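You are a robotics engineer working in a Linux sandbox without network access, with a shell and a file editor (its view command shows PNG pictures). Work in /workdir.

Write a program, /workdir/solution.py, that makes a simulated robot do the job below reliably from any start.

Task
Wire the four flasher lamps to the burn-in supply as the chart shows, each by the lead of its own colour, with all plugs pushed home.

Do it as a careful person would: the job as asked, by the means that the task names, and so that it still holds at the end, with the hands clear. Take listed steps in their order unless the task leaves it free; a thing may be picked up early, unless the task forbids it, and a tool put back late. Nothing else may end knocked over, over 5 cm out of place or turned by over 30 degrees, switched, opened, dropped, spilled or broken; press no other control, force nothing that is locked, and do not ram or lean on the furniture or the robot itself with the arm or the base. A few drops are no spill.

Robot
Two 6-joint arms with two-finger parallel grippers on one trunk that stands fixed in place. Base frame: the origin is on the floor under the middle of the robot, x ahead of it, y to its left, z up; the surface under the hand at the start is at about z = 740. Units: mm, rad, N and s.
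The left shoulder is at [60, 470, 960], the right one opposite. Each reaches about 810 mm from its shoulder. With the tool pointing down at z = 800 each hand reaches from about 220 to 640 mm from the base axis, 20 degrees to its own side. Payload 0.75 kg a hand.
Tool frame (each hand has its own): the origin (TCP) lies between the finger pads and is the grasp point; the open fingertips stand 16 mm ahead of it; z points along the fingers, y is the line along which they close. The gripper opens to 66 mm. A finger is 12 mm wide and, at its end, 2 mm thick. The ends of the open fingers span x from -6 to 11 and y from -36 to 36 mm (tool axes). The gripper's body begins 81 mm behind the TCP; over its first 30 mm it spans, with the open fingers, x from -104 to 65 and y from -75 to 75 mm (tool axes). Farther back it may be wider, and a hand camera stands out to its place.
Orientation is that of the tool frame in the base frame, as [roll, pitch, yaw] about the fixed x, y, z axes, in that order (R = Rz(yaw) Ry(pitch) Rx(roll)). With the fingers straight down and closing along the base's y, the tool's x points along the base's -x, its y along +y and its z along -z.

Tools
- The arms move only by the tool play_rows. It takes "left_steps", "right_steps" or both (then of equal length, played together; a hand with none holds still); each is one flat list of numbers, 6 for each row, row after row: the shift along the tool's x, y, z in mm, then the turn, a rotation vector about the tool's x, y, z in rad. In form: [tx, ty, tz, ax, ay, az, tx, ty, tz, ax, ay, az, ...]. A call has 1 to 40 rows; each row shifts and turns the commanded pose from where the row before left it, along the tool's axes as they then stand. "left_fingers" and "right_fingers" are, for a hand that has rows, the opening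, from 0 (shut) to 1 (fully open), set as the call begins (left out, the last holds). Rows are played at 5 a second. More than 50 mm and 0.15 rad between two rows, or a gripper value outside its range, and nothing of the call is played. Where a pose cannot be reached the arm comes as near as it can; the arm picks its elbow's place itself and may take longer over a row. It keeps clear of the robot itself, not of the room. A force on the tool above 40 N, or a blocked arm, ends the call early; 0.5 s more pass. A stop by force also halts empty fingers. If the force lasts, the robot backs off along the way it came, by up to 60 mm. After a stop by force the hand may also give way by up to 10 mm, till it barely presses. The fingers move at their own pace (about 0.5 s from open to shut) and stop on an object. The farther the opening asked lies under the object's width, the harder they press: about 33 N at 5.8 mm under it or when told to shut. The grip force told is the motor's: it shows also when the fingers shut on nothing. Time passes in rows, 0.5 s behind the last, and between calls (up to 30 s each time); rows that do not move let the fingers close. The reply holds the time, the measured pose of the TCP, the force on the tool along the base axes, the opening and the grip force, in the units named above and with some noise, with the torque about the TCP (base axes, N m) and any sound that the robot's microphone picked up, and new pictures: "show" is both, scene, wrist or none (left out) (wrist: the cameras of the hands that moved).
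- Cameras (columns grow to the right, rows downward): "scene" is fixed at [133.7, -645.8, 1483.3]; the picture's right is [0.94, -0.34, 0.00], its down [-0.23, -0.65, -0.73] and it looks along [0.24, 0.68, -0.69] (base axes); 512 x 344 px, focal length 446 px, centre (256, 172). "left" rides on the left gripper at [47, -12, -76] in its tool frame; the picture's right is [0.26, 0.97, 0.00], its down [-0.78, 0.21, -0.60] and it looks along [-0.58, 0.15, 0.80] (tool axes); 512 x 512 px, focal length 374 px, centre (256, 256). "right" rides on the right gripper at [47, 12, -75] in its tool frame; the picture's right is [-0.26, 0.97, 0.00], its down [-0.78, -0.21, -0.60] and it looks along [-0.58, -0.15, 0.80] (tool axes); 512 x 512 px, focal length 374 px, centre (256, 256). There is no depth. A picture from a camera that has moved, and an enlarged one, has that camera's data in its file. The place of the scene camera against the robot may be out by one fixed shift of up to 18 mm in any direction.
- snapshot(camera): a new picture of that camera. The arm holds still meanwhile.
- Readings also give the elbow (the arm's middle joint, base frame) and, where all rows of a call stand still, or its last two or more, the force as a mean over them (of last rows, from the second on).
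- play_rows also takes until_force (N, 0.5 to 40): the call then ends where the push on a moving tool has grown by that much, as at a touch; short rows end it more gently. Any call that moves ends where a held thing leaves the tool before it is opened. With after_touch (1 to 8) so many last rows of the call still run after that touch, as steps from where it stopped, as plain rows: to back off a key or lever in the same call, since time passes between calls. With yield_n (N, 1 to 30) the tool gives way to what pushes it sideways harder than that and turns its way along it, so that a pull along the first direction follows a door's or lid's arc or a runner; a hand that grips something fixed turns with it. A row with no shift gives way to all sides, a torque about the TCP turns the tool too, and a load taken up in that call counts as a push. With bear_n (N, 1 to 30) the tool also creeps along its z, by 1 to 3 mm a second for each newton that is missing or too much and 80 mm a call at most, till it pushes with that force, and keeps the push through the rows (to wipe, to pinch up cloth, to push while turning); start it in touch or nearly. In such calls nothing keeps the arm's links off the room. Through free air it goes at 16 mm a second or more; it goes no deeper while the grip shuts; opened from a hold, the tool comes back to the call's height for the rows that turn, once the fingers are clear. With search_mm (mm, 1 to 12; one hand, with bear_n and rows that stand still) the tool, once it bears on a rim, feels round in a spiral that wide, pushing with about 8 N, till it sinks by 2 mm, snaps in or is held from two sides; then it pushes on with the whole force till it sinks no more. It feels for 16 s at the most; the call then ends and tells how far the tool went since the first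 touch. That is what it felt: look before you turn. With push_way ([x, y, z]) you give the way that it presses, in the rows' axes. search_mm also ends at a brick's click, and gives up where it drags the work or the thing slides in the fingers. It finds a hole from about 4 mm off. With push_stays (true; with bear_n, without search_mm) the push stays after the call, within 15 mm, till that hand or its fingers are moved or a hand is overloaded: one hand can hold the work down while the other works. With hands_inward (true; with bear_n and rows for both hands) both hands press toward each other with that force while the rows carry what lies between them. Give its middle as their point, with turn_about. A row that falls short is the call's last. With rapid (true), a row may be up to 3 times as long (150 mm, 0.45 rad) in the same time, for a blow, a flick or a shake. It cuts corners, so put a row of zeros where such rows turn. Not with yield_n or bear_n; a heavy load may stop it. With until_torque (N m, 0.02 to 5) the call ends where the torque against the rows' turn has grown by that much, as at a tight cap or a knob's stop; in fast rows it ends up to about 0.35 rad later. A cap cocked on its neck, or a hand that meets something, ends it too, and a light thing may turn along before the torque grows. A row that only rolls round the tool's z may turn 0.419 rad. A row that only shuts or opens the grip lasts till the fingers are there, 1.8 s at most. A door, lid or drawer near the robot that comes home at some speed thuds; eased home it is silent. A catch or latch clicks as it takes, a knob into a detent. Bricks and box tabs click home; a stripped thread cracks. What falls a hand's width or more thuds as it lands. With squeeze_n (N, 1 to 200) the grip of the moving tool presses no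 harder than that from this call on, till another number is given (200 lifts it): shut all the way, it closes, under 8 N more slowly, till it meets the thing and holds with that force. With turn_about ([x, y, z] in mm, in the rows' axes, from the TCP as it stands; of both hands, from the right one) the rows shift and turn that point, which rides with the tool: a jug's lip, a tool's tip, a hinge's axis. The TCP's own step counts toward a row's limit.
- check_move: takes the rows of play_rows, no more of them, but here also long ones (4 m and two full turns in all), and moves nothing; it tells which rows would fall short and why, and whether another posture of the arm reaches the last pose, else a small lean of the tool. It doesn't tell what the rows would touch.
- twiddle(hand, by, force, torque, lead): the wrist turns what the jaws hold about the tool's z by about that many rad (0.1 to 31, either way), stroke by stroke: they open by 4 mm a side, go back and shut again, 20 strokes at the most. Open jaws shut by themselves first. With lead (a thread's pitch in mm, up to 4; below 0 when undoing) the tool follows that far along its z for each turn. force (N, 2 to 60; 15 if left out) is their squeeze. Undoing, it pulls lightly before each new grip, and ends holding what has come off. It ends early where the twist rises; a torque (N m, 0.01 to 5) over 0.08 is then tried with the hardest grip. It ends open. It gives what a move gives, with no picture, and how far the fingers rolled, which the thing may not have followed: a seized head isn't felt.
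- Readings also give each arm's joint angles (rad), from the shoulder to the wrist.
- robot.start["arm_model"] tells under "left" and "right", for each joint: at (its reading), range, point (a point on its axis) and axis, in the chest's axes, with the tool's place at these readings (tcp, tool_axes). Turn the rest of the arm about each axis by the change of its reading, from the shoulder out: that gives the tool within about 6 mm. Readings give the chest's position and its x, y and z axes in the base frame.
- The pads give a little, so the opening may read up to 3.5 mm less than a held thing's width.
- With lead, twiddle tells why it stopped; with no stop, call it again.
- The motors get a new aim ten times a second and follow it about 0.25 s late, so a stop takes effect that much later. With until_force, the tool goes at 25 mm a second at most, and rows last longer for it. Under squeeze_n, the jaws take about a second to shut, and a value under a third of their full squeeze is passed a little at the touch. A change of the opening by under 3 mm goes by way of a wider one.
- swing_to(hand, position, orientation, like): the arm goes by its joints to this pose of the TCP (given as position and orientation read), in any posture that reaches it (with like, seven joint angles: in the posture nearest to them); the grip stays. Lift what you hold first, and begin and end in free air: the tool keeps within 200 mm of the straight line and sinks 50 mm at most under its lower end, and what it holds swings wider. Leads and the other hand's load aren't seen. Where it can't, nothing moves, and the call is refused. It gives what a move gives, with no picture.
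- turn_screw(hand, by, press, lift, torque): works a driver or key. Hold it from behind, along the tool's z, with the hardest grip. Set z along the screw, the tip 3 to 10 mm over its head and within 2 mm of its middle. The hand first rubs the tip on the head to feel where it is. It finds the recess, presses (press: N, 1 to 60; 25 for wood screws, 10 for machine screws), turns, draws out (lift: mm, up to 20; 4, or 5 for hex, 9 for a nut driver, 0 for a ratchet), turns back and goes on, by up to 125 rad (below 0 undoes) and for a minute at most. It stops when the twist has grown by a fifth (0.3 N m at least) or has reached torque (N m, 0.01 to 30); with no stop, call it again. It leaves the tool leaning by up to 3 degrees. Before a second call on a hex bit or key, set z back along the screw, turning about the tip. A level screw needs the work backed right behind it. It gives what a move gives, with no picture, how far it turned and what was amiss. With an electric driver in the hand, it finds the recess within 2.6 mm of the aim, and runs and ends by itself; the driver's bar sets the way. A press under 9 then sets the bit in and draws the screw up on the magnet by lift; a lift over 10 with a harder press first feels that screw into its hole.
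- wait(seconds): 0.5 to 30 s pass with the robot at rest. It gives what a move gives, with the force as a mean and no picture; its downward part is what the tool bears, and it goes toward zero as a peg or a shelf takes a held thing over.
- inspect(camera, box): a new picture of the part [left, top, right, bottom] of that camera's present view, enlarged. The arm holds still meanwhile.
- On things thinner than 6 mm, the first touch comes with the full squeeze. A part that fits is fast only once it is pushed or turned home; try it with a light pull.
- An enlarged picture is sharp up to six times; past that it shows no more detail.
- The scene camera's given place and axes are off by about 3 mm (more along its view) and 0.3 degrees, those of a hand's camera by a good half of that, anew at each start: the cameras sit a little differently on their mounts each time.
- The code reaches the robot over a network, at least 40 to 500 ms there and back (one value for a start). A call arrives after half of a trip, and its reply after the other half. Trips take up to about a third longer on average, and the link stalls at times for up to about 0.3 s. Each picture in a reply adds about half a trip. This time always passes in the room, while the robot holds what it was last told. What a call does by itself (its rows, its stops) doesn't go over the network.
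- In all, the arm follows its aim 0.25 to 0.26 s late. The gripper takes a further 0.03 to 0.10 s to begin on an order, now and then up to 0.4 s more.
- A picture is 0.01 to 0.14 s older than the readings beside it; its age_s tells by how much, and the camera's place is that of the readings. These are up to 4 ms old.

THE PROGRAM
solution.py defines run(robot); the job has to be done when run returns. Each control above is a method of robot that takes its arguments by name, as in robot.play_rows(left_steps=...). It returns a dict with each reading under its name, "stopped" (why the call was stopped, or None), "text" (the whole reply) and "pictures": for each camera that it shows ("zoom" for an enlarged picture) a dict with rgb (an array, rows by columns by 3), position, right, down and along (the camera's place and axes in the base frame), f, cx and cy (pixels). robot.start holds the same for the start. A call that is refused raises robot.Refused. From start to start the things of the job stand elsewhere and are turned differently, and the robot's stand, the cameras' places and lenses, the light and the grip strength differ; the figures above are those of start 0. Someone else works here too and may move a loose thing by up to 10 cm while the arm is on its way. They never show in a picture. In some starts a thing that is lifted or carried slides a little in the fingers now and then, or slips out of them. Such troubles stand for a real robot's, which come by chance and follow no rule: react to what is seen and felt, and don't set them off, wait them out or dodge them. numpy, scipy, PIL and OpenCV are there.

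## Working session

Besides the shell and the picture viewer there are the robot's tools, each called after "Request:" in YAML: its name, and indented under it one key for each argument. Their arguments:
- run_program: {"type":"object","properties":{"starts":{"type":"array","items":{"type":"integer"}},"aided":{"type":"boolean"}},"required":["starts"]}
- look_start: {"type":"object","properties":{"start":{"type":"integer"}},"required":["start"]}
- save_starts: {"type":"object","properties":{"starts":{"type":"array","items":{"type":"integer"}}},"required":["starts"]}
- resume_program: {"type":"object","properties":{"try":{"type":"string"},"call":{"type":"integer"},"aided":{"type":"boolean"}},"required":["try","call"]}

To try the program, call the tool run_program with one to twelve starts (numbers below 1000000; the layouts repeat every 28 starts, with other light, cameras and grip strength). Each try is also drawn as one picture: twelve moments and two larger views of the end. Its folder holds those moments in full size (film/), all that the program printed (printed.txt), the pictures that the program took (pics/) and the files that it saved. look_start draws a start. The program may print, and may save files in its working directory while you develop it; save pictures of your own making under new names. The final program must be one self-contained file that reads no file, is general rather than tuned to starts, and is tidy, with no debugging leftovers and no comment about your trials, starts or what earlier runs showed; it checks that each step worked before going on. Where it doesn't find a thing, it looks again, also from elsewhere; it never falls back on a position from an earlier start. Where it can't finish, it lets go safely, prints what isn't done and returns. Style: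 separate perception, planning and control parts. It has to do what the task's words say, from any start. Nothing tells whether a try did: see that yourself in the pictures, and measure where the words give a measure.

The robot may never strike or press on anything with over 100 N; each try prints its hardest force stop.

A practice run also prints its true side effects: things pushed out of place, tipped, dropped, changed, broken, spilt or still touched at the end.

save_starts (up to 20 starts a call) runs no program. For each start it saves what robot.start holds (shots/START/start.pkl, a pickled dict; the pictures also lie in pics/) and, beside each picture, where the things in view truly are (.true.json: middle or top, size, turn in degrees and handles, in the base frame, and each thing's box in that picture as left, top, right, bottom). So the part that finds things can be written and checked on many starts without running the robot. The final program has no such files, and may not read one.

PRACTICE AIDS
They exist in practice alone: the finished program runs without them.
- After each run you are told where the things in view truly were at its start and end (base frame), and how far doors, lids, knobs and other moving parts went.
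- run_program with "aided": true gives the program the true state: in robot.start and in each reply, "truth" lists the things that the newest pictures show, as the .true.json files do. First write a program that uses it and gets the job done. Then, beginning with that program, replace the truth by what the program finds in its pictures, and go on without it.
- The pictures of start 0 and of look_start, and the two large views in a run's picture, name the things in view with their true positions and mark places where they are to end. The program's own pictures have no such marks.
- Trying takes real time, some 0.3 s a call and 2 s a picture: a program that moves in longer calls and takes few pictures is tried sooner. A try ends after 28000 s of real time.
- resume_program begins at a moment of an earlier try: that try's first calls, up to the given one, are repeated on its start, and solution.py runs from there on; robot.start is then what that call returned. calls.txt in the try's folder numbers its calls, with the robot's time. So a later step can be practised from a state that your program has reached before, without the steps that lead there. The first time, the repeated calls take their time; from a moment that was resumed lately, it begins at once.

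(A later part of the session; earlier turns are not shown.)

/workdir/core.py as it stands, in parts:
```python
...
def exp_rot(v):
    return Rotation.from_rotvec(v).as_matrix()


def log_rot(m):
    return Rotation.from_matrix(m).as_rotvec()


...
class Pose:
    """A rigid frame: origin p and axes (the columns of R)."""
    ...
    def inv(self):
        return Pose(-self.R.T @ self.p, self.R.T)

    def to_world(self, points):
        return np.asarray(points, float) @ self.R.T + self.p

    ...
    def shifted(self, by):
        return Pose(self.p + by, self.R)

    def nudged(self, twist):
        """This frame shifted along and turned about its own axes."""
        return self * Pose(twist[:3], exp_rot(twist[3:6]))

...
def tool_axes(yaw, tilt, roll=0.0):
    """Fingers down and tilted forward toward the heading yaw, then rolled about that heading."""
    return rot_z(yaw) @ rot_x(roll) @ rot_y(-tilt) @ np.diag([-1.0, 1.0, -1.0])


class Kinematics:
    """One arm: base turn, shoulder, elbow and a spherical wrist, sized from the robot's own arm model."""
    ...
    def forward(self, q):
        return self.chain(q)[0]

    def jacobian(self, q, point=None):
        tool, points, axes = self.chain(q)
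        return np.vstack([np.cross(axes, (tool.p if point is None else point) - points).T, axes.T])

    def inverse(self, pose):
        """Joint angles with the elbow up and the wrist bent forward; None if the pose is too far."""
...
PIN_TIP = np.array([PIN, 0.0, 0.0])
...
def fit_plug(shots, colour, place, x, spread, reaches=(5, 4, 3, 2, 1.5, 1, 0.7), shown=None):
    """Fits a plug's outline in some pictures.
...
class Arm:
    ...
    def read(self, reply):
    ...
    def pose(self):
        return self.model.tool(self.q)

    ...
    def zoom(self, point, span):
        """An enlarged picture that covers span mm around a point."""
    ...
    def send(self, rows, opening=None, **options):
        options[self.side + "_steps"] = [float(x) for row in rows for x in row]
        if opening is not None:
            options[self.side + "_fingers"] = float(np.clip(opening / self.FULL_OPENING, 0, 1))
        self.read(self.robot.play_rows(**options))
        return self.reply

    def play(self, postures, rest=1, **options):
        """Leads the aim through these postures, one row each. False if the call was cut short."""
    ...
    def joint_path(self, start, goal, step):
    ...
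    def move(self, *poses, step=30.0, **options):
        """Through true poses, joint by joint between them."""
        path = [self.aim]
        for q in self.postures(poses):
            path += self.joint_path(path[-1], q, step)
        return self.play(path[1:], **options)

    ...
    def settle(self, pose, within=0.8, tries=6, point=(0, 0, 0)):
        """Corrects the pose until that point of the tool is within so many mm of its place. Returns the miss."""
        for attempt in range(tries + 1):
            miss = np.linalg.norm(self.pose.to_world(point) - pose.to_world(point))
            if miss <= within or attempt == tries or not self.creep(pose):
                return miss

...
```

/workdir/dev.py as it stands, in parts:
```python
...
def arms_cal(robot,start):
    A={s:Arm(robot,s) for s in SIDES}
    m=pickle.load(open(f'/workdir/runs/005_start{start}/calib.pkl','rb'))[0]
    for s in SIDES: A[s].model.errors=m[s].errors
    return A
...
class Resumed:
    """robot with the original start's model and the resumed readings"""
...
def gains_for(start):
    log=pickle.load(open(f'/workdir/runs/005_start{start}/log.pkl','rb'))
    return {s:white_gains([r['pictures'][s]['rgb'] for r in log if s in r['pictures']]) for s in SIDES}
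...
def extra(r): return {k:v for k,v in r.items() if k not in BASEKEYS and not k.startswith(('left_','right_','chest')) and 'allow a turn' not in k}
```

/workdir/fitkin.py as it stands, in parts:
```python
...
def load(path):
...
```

```bash
cd /workdir; python3 - <<'EOF'
from dev import *
for st in (0,5):
    s0=pickle.load(open(f'shots/{st}/start.pkl','rb')); k=Kinematics(s0['arm_model']['left'],s0['chest position'])
    log=pickle.load(open(f'runs/006_start{st}/log.pkl','rb'))
    for name in ('pinv','inv','pinv3'):
        A=[];b=[]
        for t,qc,qm,qr,F,Tq,ts in log:
            J=k.jacobian(qm); J[:3]/=1000
            B={'pinv':np.linalg.pinv(J[:3].T),'inv':np.linalg.inv(J.T)[:3],'pinv3':np.c_[np.linalg.inv(J[:3,:3].T),np.zeros((3,3))]}[name]
            A.append(np.c_[-B*(qc-qm),np.eye(3)]); b.append(F)
        A=np.vstack(A);b=np.concatenate(b); x=np.linalg.lstsq(A,b,rcond=None)[0]; print(st,name,x,np.std(b-A@x))
EOF
sed -n 45,52p runs/009_start0/calls.txt | tr '\n' ';'; wc -l runs/009_start0/calls.txt
cat > solution.py <<'EOF'
import sys; sys.path.insert(0,'/workdir')
from dev import *
def run(robot):
    robot=Resumed(robot,0); A=arms_cal(robot,0); L,R=A['left'],A['right']; G=gains_for(0)
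    r=robot.wait(seconds=0.5); L.read(r); R.read(r)
    held,L.aim,R.aim=pickle.load(open('/workdir/runs/009_start0/state.pkl','rb'))
    def inhand(held):
        v=L.zoom((L.pose*held).to_world([-12,0,0]),60); v.gains=G['left']; P=L.pose*held
        x,sh=fit_plug([v],'blue',P.nudged,np.zeros(6),np.array([3,2,3,.02,.05,.02]),shown=lambda s:(s[:,1]>-3)|(s[:,0]<-23))
        print('inhand',x*[1,1,1,57,57,57],round(sh,2)); return held.nudged(x),v
    S=Pose([522.5,110,774.5])
    def tip(): 
        P=S.inv()*L.pose*held; return np.r_[P.to_world(PIN_TIP),log_rot(P.R)*57.3]
    print(tip())
    way=[float(x) for x in held.R[:,0]]
    for n in (6,10,14,18):
        r=L.send([np.zeros(6)]*8,bear_n=n,push_way=way,yield_n=2); print(n,tip(),L.force,extra(r),r['stopped'])
    held,v=inhand(held); print(tip()); R.zoom(S.to_world([-15,0,0]),60)
EOF
```

```text
0 pinv [ 77.73  82.52 283.4   55.62 238.72   0.    -0.34   0.5    0.2 ] 1.7128074088880663
0 inv [ 94.18 112.36  36.98  15.9  -48.   -23.46  -1.43   1.66   0.78] 1.4350540724606322
0 pinv3 [69.36 93.84 74.17  0.   -0.   -0.   -1.19  1.42  0.73] 2.033184487472088
5 pinv [ 66.71  50.92 341.56  64.34 263.28  -0.    -1.51   1.73   0.09] 1.1877694646210604
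5 inv [ 51.99  86.95  81.91  -5.76 -93.96  -9.52  -3.     3.71   2.4 ] 1.0387489563691894
5 pinv3 [ 59.02  49.53 147.76   0.    -0.     0.    -3.36   4.01   1.6 ] 1.6865288375537113
45 52.4 s play_rows;46 52.6 s inspect;47 53.1 s inspect;48 54.4 s play_rows;49 55.5 s play_rows;50 56.6 s play_rows;51 57.7 s play_rows;52 58.8 s play_rows;59 runs/009_start0/calls.txt
```

Request:
resume_program:
  try: "runs/009_start0"
  call: 47

```text
start 0: the program ran to its end; ended at 64 s after 7 calls; force stops 0; side effects: bi blue lead b is still touched; picture: runs/010_start0/film.png
truly, at the start (base frame, mm): blue lead middle [336.0, 239.0, 742.0]; blue plug middle [332.0, 115.0, 746.0], turned 105.0 degrees; blue plug middle [375.0, 122.0, 746.0], turned 105.0 degrees; yellow lead middle [490.0, 100.0, 742.0]; yellow plug middle [434.0, 2.0, 746.0], turned 52.0 degrees; yellow plug middle [470.0, -24.0, 746.0], turned 60.0 degrees; green lead middle [427.0, -312.0, 742.0]; green plug middle [379.0, -198.0, 746.0], turned -72.0 degrees; green plug middle [421.0, -189.0, 746.0], turned -86.0 degrees; red lead middle [395.0, -178.0, 744.0]; red plug middle [373.0, -57.0, 746.0], turned -104.0 degrees; red plug middle [417.0, -60.0, 746.0], turned -72.0 degrees; parts holder middle [483.0, 408.0, 748.0], turned -90.0 degrees
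truly, at the end (base frame, mm): blue lead middle [376.0, 192.0, 747.0]; blue plug middle [501.0, 102.0, 768.0], turned -84.0 degrees; yellow lead middle [490.0, 100.0, 742.0]; yellow plug middle [434.0, 2.0, 746.0], turned 52.0 degrees; yellow plug middle [470.0, -24.0, 746.0], turned 60.0 degrees; green lead middle [427.0, -312.0, 742.0]; green plug middle [379.0, -198.0, 746.0], turned -72.0 degrees; green plug middle [421.0, -189.0, 746.0], turned -86.0 degrees; red lead middle [395.0, -178.0, 744.0]; red plug middle [373.0, -57.0, 746.0], turned -104.0 degrees; red plug middle [417.0, -60.0, 746.0], turned -72.0 degrees; orange terminal plug middle [483.0, 385.0, 760.0], turned 90.0 degrees; wiring chart middle [786.0, 56.0, 873.0], turned -91.0 degrees; yellow fuse middle [439.0, 385.0, 760.0], turned 0.0 degrees; parts holder middle [483.0, 408.0, 748.0], turned -90.0 degrees; relay middle [483.0, 431.0, 764.0], turned 90.0 degrees
[-3.13 -1.31 -0.07 -0.03 -0.07  0.3 ]
6 [-0.84 -5.38 -2.85  0.19  0.6  -0.24] [-10.46   7.36   3.08] {} None
10 [-0.93 -8.53 -5.35  0.32  1.15 -0.85] [-14.68   8.72   3.3 ] {} None
14 [ -0.96 -12.02  -7.7    0.51   1.77  -1.28] [-19.23   9.97   3.41] {} None
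18 [ -0.91 -14.82  -9.37   0.86   2.43  -2.01] [-23.05  11.38   3.6 ] {} None
inhand [ 0.18  0.42  0.   -0.02 -1.34  0.75] 0.98
[ -0.66 -14.11  -9.13   0.88   1.07  -1.26]
```

```bash
cd /workdir
cat > solution.py <<'EOF'
import sys; sys.path.insert(0,'/workdir')
from dev import *
def run(robot):
    A=arms_cal(robot,0); L,R=A['left'],A['right']; log=[]; rng=np.random.default_rng(0)
    R.move(Pose([280,-400,1000],tool_axes(0,0.2)))
    for P,n,amp in ((Pose([290,30,755],tool_axes(0,.2)),np.array([0,0,-1.]),30),(Pose([508,30,778],tool_axes(0,.6,-.3)),np.array([.9,.43,0]),30)):
        L.move(P.shifted([-50,0,70]),opening=0); L.move(P.shifted(-n*10)); L.settle(P,2,2); q0=L.q.copy()
        for k in range(26):
            a=min(1,(k+1)/5)*amp*(1 if k<5 else rng.uniform(.6,1.2))
            d=n*a+(rng.normal(size=3)*3 if k>=5 else 0); w=rng.normal(size=3)*0.015*(k>=14)
            q=L.kin.inverse(Pose(L.kin.forward(q0).p+d,exp_rot(w)@L.kin.forward(q0).R))
            ok=L.play(L.joint_path(L.aim,q,10),rest=3)
            log.append((L.aim.copy(),L.q.copy(),L.force.copy(),L.reply['left_wrist_torque']))
            if k%3==0: print(L.pose.p-P.p,L.force,L.reply['left_wrist_torque'],(L.aim-L.q)*1000)
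            if not ok: break
        L.move(P.shifted(-n*10)); L.move(P.shifted([-50,0,70]))
    pickle.dump(log,open('log.pkl','wb'))
EOF
```

```text
(no output)
```

Request:
run_program:
  starts: [0]

```text
start 0: the program ran to its end; ended at 68 s after 43 calls; force stops 1, the hardest at 41 N; side effects: none; picture: runs/011_start0/film.png
truly, at the start (base frame, mm): blue lead middle [336.0, 239.0, 742.0]; blue plug middle [332.0, 115.0, 746.0], turned 105.0 degrees; blue plug middle [375.0, 122.0, 746.0], turned 105.0 degrees; yellow lead middle [490.0, 100.0, 742.0]; yellow plug middle [434.0, 2.0, 746.0], turned 52.0 degrees; yellow plug middle [470.0, -24.0, 746.0], turned 60.0 degrees; green lead middle [427.0, -312.0, 742.0]; green plug middle [379.0, -198.0, 746.0], turned -72.0 degrees; green plug middle [421.0, -189.0, 746.0], turned -86.0 degrees; red lead middle [395.0, -178.0, 744.0]; red plug middle [373.0, -57.0, 746.0], turned -104.0 degrees; red plug middle [417.0, -60.0, 746.0], turned -72.0 degrees; parts holder middle [483.0, 408.0, 748.0], turned -90.0 degrees
truly, at the end (base frame, mm): blue lead middle [336.0, 239.0, 742.0]; blue plug middle [332.0, 115.0, 746.0], turned 105.0 degrees; blue plug middle [375.0, 122.0, 746.0], turned 105.0 degrees; yellow lead middle [490.0, 100.0, 742.0]; yellow plug middle [434.0, 2.0, 746.0], turned 52.0 degrees; yellow plug middle [470.0, -24.0, 746.0], turned 60.0 degrees; green lead middle [427.0, -312.0, 742.0]; green plug middle [379.0, -198.0, 746.0], turned -72.0 degrees; green plug middle [421.0, -189.0, 746.0], turned -86.0 degrees; red lead middle [395.0, -178.0, 744.0]; red plug middle [373.0, -57.0, 746.0], turned -104.0 degrees; red plug middle [417.0, -60.0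, 746.0], turned -72.0 degrees; wiring chart middle [786.0, 56.0, 873.0], turned -91.0 degrees; scrap tray middle [433.0, -500.0, 755.0], turned -90.0 degrees; timer card middle [525.0, 385.0, 769.0], turned -90.0 degrees; parts holder middle [483.0, 408.0, 748.0], turned -90.0 degrees
[ 0.92 -0.88  2.08] [-5.37  8.95  8.19] [-0.02, 0.06, -0.05] [  0.    12.97  -0.67  -3.42 -11.7    5.12]
[ 0.95 -1.07  2.01] [-13.72  24.25  31.83] [-0.04, 0.03, -0.04] [0. 0. 0. 0. 0. 0.]
[-1.46 -2.33  0.21] [-6.31  6.74  1.94] [-0.04, -0.02, -0.02] [ -7.66   4.25  -5.32 -18.11  -4.43   5.96]
[-0.97 -4.82 -0.58] [-17.84  12.91   8.99] [0.04, 0.02, 0.03] [-38.51  11.78 -19.71 -15.81 -13.91  -3.95]
[-0.65 -6.92 -1.17] [-25.51  18.01  12.92] [0.06, 0.06, -0.03] [-43.34  15.25 -24.03 -29.76 -17.88  13.56]
[-1.03 -8.07 -1.79] [-12.97   5.12  10.21] [0.26, 0.14, 0.15] [-40.23   5.52   0.93 -31.5  -20.68  18.34]
[-0.77 -8.71 -2.57] [-21.91  13.14   5.69] [0.04, 0.14, 0.0] [-60.33   1.97 -22.92 -28.97 -16.47   3.52]
[-0.96 -8.92 -2.78] [-16.62   7.99   6.63] [0.16, 0.24, 0.09] [-45.45   3.59 -13.83 -27.07 -16.42   2.21]
[-0.87 -5.97 -5.27] [-15.11   6.67   4.97] [0.06, 0.19, 0.04] [-44.84  -5.37  -4.92 -42.55 -19.49  18.56]
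[-0.5  -6.98 -5.78] [-16.9    5.93   6.91] [0.26, 0.28, 0.14] [-55.36  -0.15 -13.85 -29.72 -20.54   7.55]
[-0.57 -7.37 -5.88] [-22.99  13.82   8.39] [-0.02, 0.05, -0.02] [-50.75   9.6  -26.23 -40.84 -10.49  12.55]
```

```bash
cd /workdir && ls && cat build.sh && wc -l src/* && cat src/a_base.py src/b_calib.py
```

```text
__pycache__
build.sh
core.py
dev.py
devlib.py
fitkin.py
fitkin2.py
kin.py
pics
runs
sfm.py
sheet.py
shots
solution.py
src
start0
t_calib.py
t_rect.py
t_shape.py
t_shape2.py
tmp
tools_sheet.py
tools_truth.py
#!/bin/bash
cd /workdir; cat src/[a-y]_*.py > core.py
  156 src/a_base.py
  176 src/b_calib.py
   19 src/c_colour.py
  121 src/d_plug.py
  137 src/m_arm.py
  609 total
"""Wire four flasher lamps to the burn-in supply as the chart shows.

Perception  calibrates both arms from their hand cameras, reads the chart, and finds sockets and plugs.
Planning    picks the next plug, the hand and the way to hold it.
Control     moves the soft arms under feedback, grasps, plugs in and checks every step.

Units are mm, rad, N and s; places are in the robot's base frame.
"""
import itertools
from dataclasses import dataclass, field

import cv2
import numpy as np
from scipy import ndimage, optimize, sparse
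from scipy.spatial import cKDTree
from scipy.spatial.transform import Rotation

SIDES = ("left", "right")
COLOURS = ("red", "yellow", "green", "blue")
UP = np.array([0.0, 0.0, 1.0])


# ======================================================================================
# Geometry and kinematics
# ======================================================================================

def unit(v):
    v = np.asarray(v, float)
    return v / np.linalg.norm(v, axis=-1, keepdims=True)


def wrap(angle):
    return (angle + np.pi) % (2 * np.pi) - np.pi


def rot_x(a):
    c, s = np.cos(a), np.sin(a)
    return np.array([[1, 0, 0], [0, c, -s], [0, s, c]])


def rot_y(a):
    c, s = np.cos(a), np.sin(a)
    return np.array([[c, 0, s], [0, 1, 0], [-s, 0, c]])


def rot_z(a):
    c, s = np.cos(a), np.sin(a)
    return np.array([[c, -s, 0], [s, c, 0], [0, 0, 1]])


def exp_rot(v):
    return Rotation.from_rotvec(v).as_matrix()


def log_rot(m):
    return Rotation.from_matrix(m).as_rotvec()


def heading(yaw):
    return np.array([np.cos(yaw), np.sin(yaw), 0.0])


class Pose:
    """A rigid frame: origin p and axes (the columns of R)."""

    def __init__(self, p=(0, 0, 0), R=None):
        self.p = np.array(p, float)
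        self.R = np.eye(3) if R is None else np.array(R, float)

    def __mul__(self, other):
        return Pose(self.p + self.R @ other.p, self.R @ other.R)

    def inv(self):
        return Pose(-self.R.T @ self.p, self.R.T)

    def to_world(self, points):
        return np.asarray(points, float) @ self.R.T + self.p

    def to_local(self, points):
        return (np.asarray(points, float) - self.p) @ self.R

    def shifted(self, by):
        return Pose(self.p + by, self.R)

    def nudged(self, twist):
        """This frame shifted along and turned about its own axes."""
        return self * Pose(twist[:3], exp_rot(twist[3:6]))

    @property
    def yaw(self):
        return float(np.arctan2(self.R[1, 0], self.R[0, 0]))


def tool_axes(yaw, tilt, roll=0.0):
    """Fingers down and tilted forward toward the heading yaw, then rolled about that heading."""
    return rot_z(yaw) @ rot_x(roll) @ rot_y(-tilt) @ np.diag([-1.0, 1.0, -1.0])


class Kinematics:
    """One arm: base turn, shoulder, elbow and a spherical wrist, sized from the robot's own arm model."""

    JOINTS = [0, 1, 3, 4, 5, 6]

    def __init__(self, model, chest):
        points, axes = np.array(model["point"])[self.JOINTS], np.array(model["axis"])[self.JOINTS]
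        self.limits = np.array(model["range"])[self.JOINTS]
        self.sense = np.sign(axes[0, 2])
        self.shoulder = points[1] + np.round(chest)
        forearm = points[4] - points[2]
        self.upper = np.linalg.norm(points[2] - points[1])
        self.fore = np.linalg.norm(forearm)
        self.hand = np.linalg.norm(np.array(model["tcp"]) - points[4])
        self.crank = model["at"][3] - np.arccos(unit(points[2] - points[1]) @ unit(forearm))

    def chain(self, q):
        """The tool pose, with a point on each joint's axis and that axis."""
        s = self.sense
        turn = rot_z(s * q[0])
        fore = turn @ rot_y(q[1] + q[2])
        bend = fore @ rot_z(s * q[3]) @ rot_y(q[4])
        elbow = self.shoulder + self.upper * (turn @ rot_y(q[1] + self.crank))[:, 2]
        wrist = elbow + self.fore * fore[:, 2]
        points = np.array([self.shoulder, self.shoulder, elbow, wrist, wrist, wrist])
        axes = np.array([s * UP, turn[:, 1], turn[:, 1], s * fore[:, 2], bend[:, 1], s * bend[:, 2]])
        return Pose(wrist + self.hand * bend[:, 2], bend @ rot_z(s * q[5])), points, axes

    def forward(self, q):
        return self.chain(q)[0]

    def jacobian(self, q, point=None):
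        tool, points, axes = self.chain(q)
        return np.vstack([np.cross(axes, (tool.p if point is None else point) - points).T, axes.T])

    def inverse(self, pose):
        """Joint angles with the elbow up and the wrist bent forward; None if the pose is too far."""
        w = pose.p - self.hand * pose.R[:, 2] - self.shoulder
        cosine = (w @ w - self.upper ** 2 - self.fore ** 2) / (2 * self.upper * self.fore)
        if abs(cosine) >= 1:
            return None
        bend, azimuth = np.arccos(cosine), np.arctan2(w[1], w[0])
        lean = np.arctan2(np.hypot(w[0], w[1]), w[2]) - np.arctan2(
            self.fore * np.sin(bend), self.upper + self.fore * cosine)
        m = (rot_z(azimuth) @ rot_y(lean + bend)).T @ pose.R
        s = self.sense
        return np.array([s * azimuth, lean - self.crank, bend + self.crank, s * np.arctan2(m[1, 2], m[0, 2]),
                         np.arccos(np.clip(m[2, 2], -1, 1)), s * np.arctan2(m[2, 1], -m[2, 0])])

    def margin(self, q):
        """How far a posture stays from joint ends, a stretched elbow and a straight wrist; below 0 is unfit."""
        if q is None:
            return -1.0
        low = np.maximum(self.limits[:, 0] + 0.08, [-np.inf, -0.9, self.crank + 0.4, -1.5, 0.3, -np.inf])
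        high = np.minimum(self.limits[:, 1] - 0.08, [np.inf, np.inf, 2.65, 1.5, 2.0, np.inf])
        return float(min((q - low).min(), (high - q).min()))


# ======================================================================================
# Perception: pictures and calibration
# ======================================================================================

class View:
    """A picture of a hand camera, with the joint readings it was taken at."""

    def __init__(self, picture, side, q, gains=1.0):
        self.rgb, self.side, self.q, self.gains = picture["rgb"], side, q, gains
        self.layers = {}
        self.f = float(picture["f"])
        self.centre = np.array([picture["cx"], picture["cy"]], float) - 0.5
        self.pose = Pose(picture["position"], Rotation.from_matrix(
            np.array([picture["right"], picture["down"], picture["along"]]).T).as_matrix())

    @property
    def balanced(self):
        return self.rgb.astype(np.float32) * self.gains / np.float32(255)

    def colour(self, name):
        if name not in self.layers:
            if "hsv" not in self.layers:
                self.layers["hsv"] = cv2.cvtColor(cv2.GaussianBlur(self.balanced, (0, 0), 0.6), cv2.COLOR_RGB2HSV)
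            self.layers[name] = colour_share(self.layers["hsv"], name)
        return self.layers[name]

    def project(self, points):
        local = self.pose.to_local(points)
        return self.centre + self.f * local[..., :2] / np.maximum(local[..., 2:], 1e-3)

    def depth(self, points):
        return self.pose.to_local(points)[..., 2]

    def sees(self, points, border=0):
        pixels = self.project(points)
        size = np.array(self.rgb.shape[1::-1]) - 1
        return (self.depth(points) > 20) & np.all((pixels >= border) & (pixels <= size - border), axis=-1)

    def rays(self, pixels):
        flat = (np.asarray(pixels, float) - self.centre) / self.f
        return unit(np.concatenate([flat, np.ones_like(flat[..., :1])], -1) @ self.pose.R.T)

    def on_plane(self, pixels, point, normal=UP):
        rays = self.rays(pixels)
        return self.pose.p + rays * (((point - self.pose.p) @ normal) / (rays @ normal))[..., None]


def intersect_rays(origins, rays):
    """The point nearest to all rays, and how well their spread fixes it."""
    across = np.eye(3) - rays[:, :, None] * rays[:, None, :]
    normal = across.sum(0)
    point = np.linalg.solve(normal + 1e-9 * np.eye(3), np.einsum("nij,nj->i", across, origins))
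    return point, np.linalg.eigvalsh(normal)[0] / len(rays)


class ArmModel:
    """Maps motor readings to true poses: an offset for each joint and a small error of the camera's mount."""

    def __init__(self, kinematics, mount):
        self.kin, self.mount = kinematics, mount
        self.errors = np.zeros(12)
        self.camera_in_tool = mount

    def camera(self, q):
        return (self.kin.forward(q + self.errors[:6]) * self.mount).nudged(self.errors[6:])

    def tool(self, q):
        return self.camera(q) * self.camera_in_tool.inv()

    def joints_for(self, tool):
        """The readings at which the tool truly has this pose; None if it is out of reach."""
        q = self.kin.inverse(tool * self.camera_in_tool * self.mount.nudged(self.errors[6:]).inv())
        return None if q is None else q - self.errors[:6]

    def margin(self, tool):
        return self.kin.margin(self.joints_for(tool))


def feature_tracks(views):
    """Points of the room seen in three or more views, each as {view index: pixel}."""
    sift = cv2.SIFT_create(900, contrastThreshold=0.02)
    features = []
    for view in views:
        grey = cv2.normalize(cv2.cvtColor(view.rgb, cv2.COLOR_RGB2GRAY), None, 0, 255, cv2.NORM_MINMAX)
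        keys, words = sift.detectAndCompute(grey, None)
        words = np.zeros((0, 128), np.float32) if words is None else words
        features.append((np.array([k.pt for k in keys]).reshape(-1, 2) - 0.25,
                         np.sqrt(words / (words.sum(1, keepdims=True) + 1e-6))))
    links = []
    for i, j in itertools.combinations(range(len(views)), 2):
        (pixels_i, words_i), (pixels_j, words_j) = features[i], features[j]
        if min(len(words_i), len(words_j)) < 20:
            continue
        distance = np.sqrt(np.maximum(2 - 2 * words_i @ words_j.T, 0))
        best, two = distance.argmin(1), np.partition(distance, 1, axis=1)
        a = np.flatnonzero((two[:, 0] < 0.75 * two[:, 1]) & (distance.argmin(0)[best] == np.arange(len(best))))
        b = best[a]
        if len(a) < 18:
            continue
        _, fits = cv2.findEssentialMat((pixels_i[a] - views[i].centre) / views[i].f,
                                       (pixels_j[b] - views[j].centre) / views[j].f,
                                       np.eye(3), cv2.USAC_MAGSAC, 0.999, 0.8 / views[i].f)
        if fits is not None and fits.sum() >= 14:
            links += [(distance[m, n], (i, m), (j, n)) for m, n in zip(a[fits.ravel() > 0], b[fits.ravel() > 0])]
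    track_of = {}
    for _, a, b in sorted(links):
        first, second = track_of.setdefault(a, dict([a])), track_of.setdefault(b, dict([b]))
        if first is not second and not first.keys() & second.keys():
            first.update(second)
            track_of.update((member, first) for member in second.items())
    tracks = {id(track): track for track in track_of.values() if len(track) >= 3}
    return [{i: features[i][0][m] for i, m in track.items()} for track in tracks.values()]


def calibrate(models, views, tracks):
    """Bundle adjustment of both arm models and the focal length.

    Sets each model's errors and each view's pose. Returns the focal scale, the points of the room,
    and for each view the number of points that fit it.
    """
    points, rows = [], []
    for track in tracks:
        origins = np.array([views[i].pose.p for i in track])
        rays = np.array([views[i].rays(pixel) for i, pixel in track.items()])
        point, spread = intersect_rays(origins, rays)
        if spread > 0.004 and np.all(np.sum(unit(point - origins) * rays, 1) > np.cos(0.16)):
            rows += [(i, len(points), *((pixel - views[i].centre) / views[i].f)) for i, pixel in track.items()]
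            points.append(point)
    if len(points) < 30:
        return 1.0, np.zeros((0, 3)), np.zeros(len(views))
    points, rows = np.array(points), np.array(rows)
    cam, pt, seen = rows[:, 0].astype(int), rows[:, 1].astype(int), rows[:, 2:]
    arm = np.array([SIDES.index(view.side) for view in views])
    f = views[0].f

    # Unknowns: 12 errors per arm, the focal scale, and a small play of each view.
    prior = np.concatenate([np.tile([0.02, 0.01, 0.02, 0.08, 0.05, 0.08, 4, 4, 4, 0.004, 0.004, 0.004], 2), [0.02],
                            np.tile([0.3, 0.3, 0.3, 0.0015, 0.0015, 0.0015], len(views))]) / 0.4
    x, size = np.zeros(len(prior)), len(prior)
    columns = np.hstack([12 * arm[cam, None] + np.arange(12), np.full((len(cam), 1), 24),
                         25 + 6 * cam[:, None] + np.arange(6), size + 3 * pt[:, None] + np.arange(3)])
    for step in range(28):
        for k, side in enumerate(SIDES):
            models[side].errors = x[12 * k:12 * k + 12].copy()
        by_joint = []
        for i, view in enumerate(views):
            model = models[view.side]
            view.pose = model.camera(view.q).nudged(x[25 + 6 * i:31 + 6 * i])
            jac = model.kin.jacobian(view.q + model.errors[:6], view.pose.p)
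            by_joint.append(np.vstack([view.pose.R.T @ jac[:3], view.pose.R.T @ jac[3:]]))
        axes = np.array([view.pose.R for view in views])[cam]
        local = np.einsum("nji,nj->ni", axes, points[pt] - np.array([view.pose.p for view in views])[cam])
        local[:, 2] = np.maximum(local[:, 2], 20)
        flat = local[:, :2] / local[:, 2:]
        error = f * (flat * (1 + x[24]) - seen)
        miss = np.linalg.norm(error, axis=1)
        weight = 1 / np.sqrt(1 + (miss / max(0.5, 25 * 0.75 ** step)) ** 2)
        by_local = np.concatenate([np.broadcast_to(np.eye(2), (len(cam), 2, 2)), -flat[:, :, None]], 2)
        by_local = by_local * (f / local[:, 2])[:, None, None]
        by_view = np.concatenate([-by_local, np.cross(by_local, local[:, None, :])], 2)
        blocks = np.concatenate([by_view @ np.array(by_joint)[cam], by_view, f * flat[:, :, None], by_view,
                                 by_local @ axes.transpose(0, 2, 1)], 2) * weight[:, None, None]
        jac = sparse.csr_matrix((blocks.ravel(), (np.repeat(np.arange(2 * len(cam)), 22),
                                                  np.repeat(columns, 2, 0).ravel())))
        normal, slope = (jac.T @ jac).tocsr(), -jac.T @ (error * weight[:, None]).ravel()
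        own = (normal[size:, size:] + 1e-4 * sparse.eye(points.size)).tobsr((3, 3))
        own_inverse = sparse.bsr_matrix((np.linalg.inv(own.data), own.indices, own.indptr), own.shape).tocsr()
        coupling = normal[:size, size:]
        reduced = (normal[:size, :size] - coupling @ own_inverse @ coupling.T).toarray() + np.diag(prior ** -2)
        change = np.linalg.solve(reduced, slope[:size] - x / prior ** 2 - coupling @ (own_inverse @ slope[size:]))
        points += (own_inverse @ (slope[size:] - coupling.T @ change)).reshape(-1, 3)
        x += change
    fits = miss < 1.0
    return 1 + x[24], points[np.bincount(pt, fits) >= 3], np.bincount(cam, fits, len(views))
```

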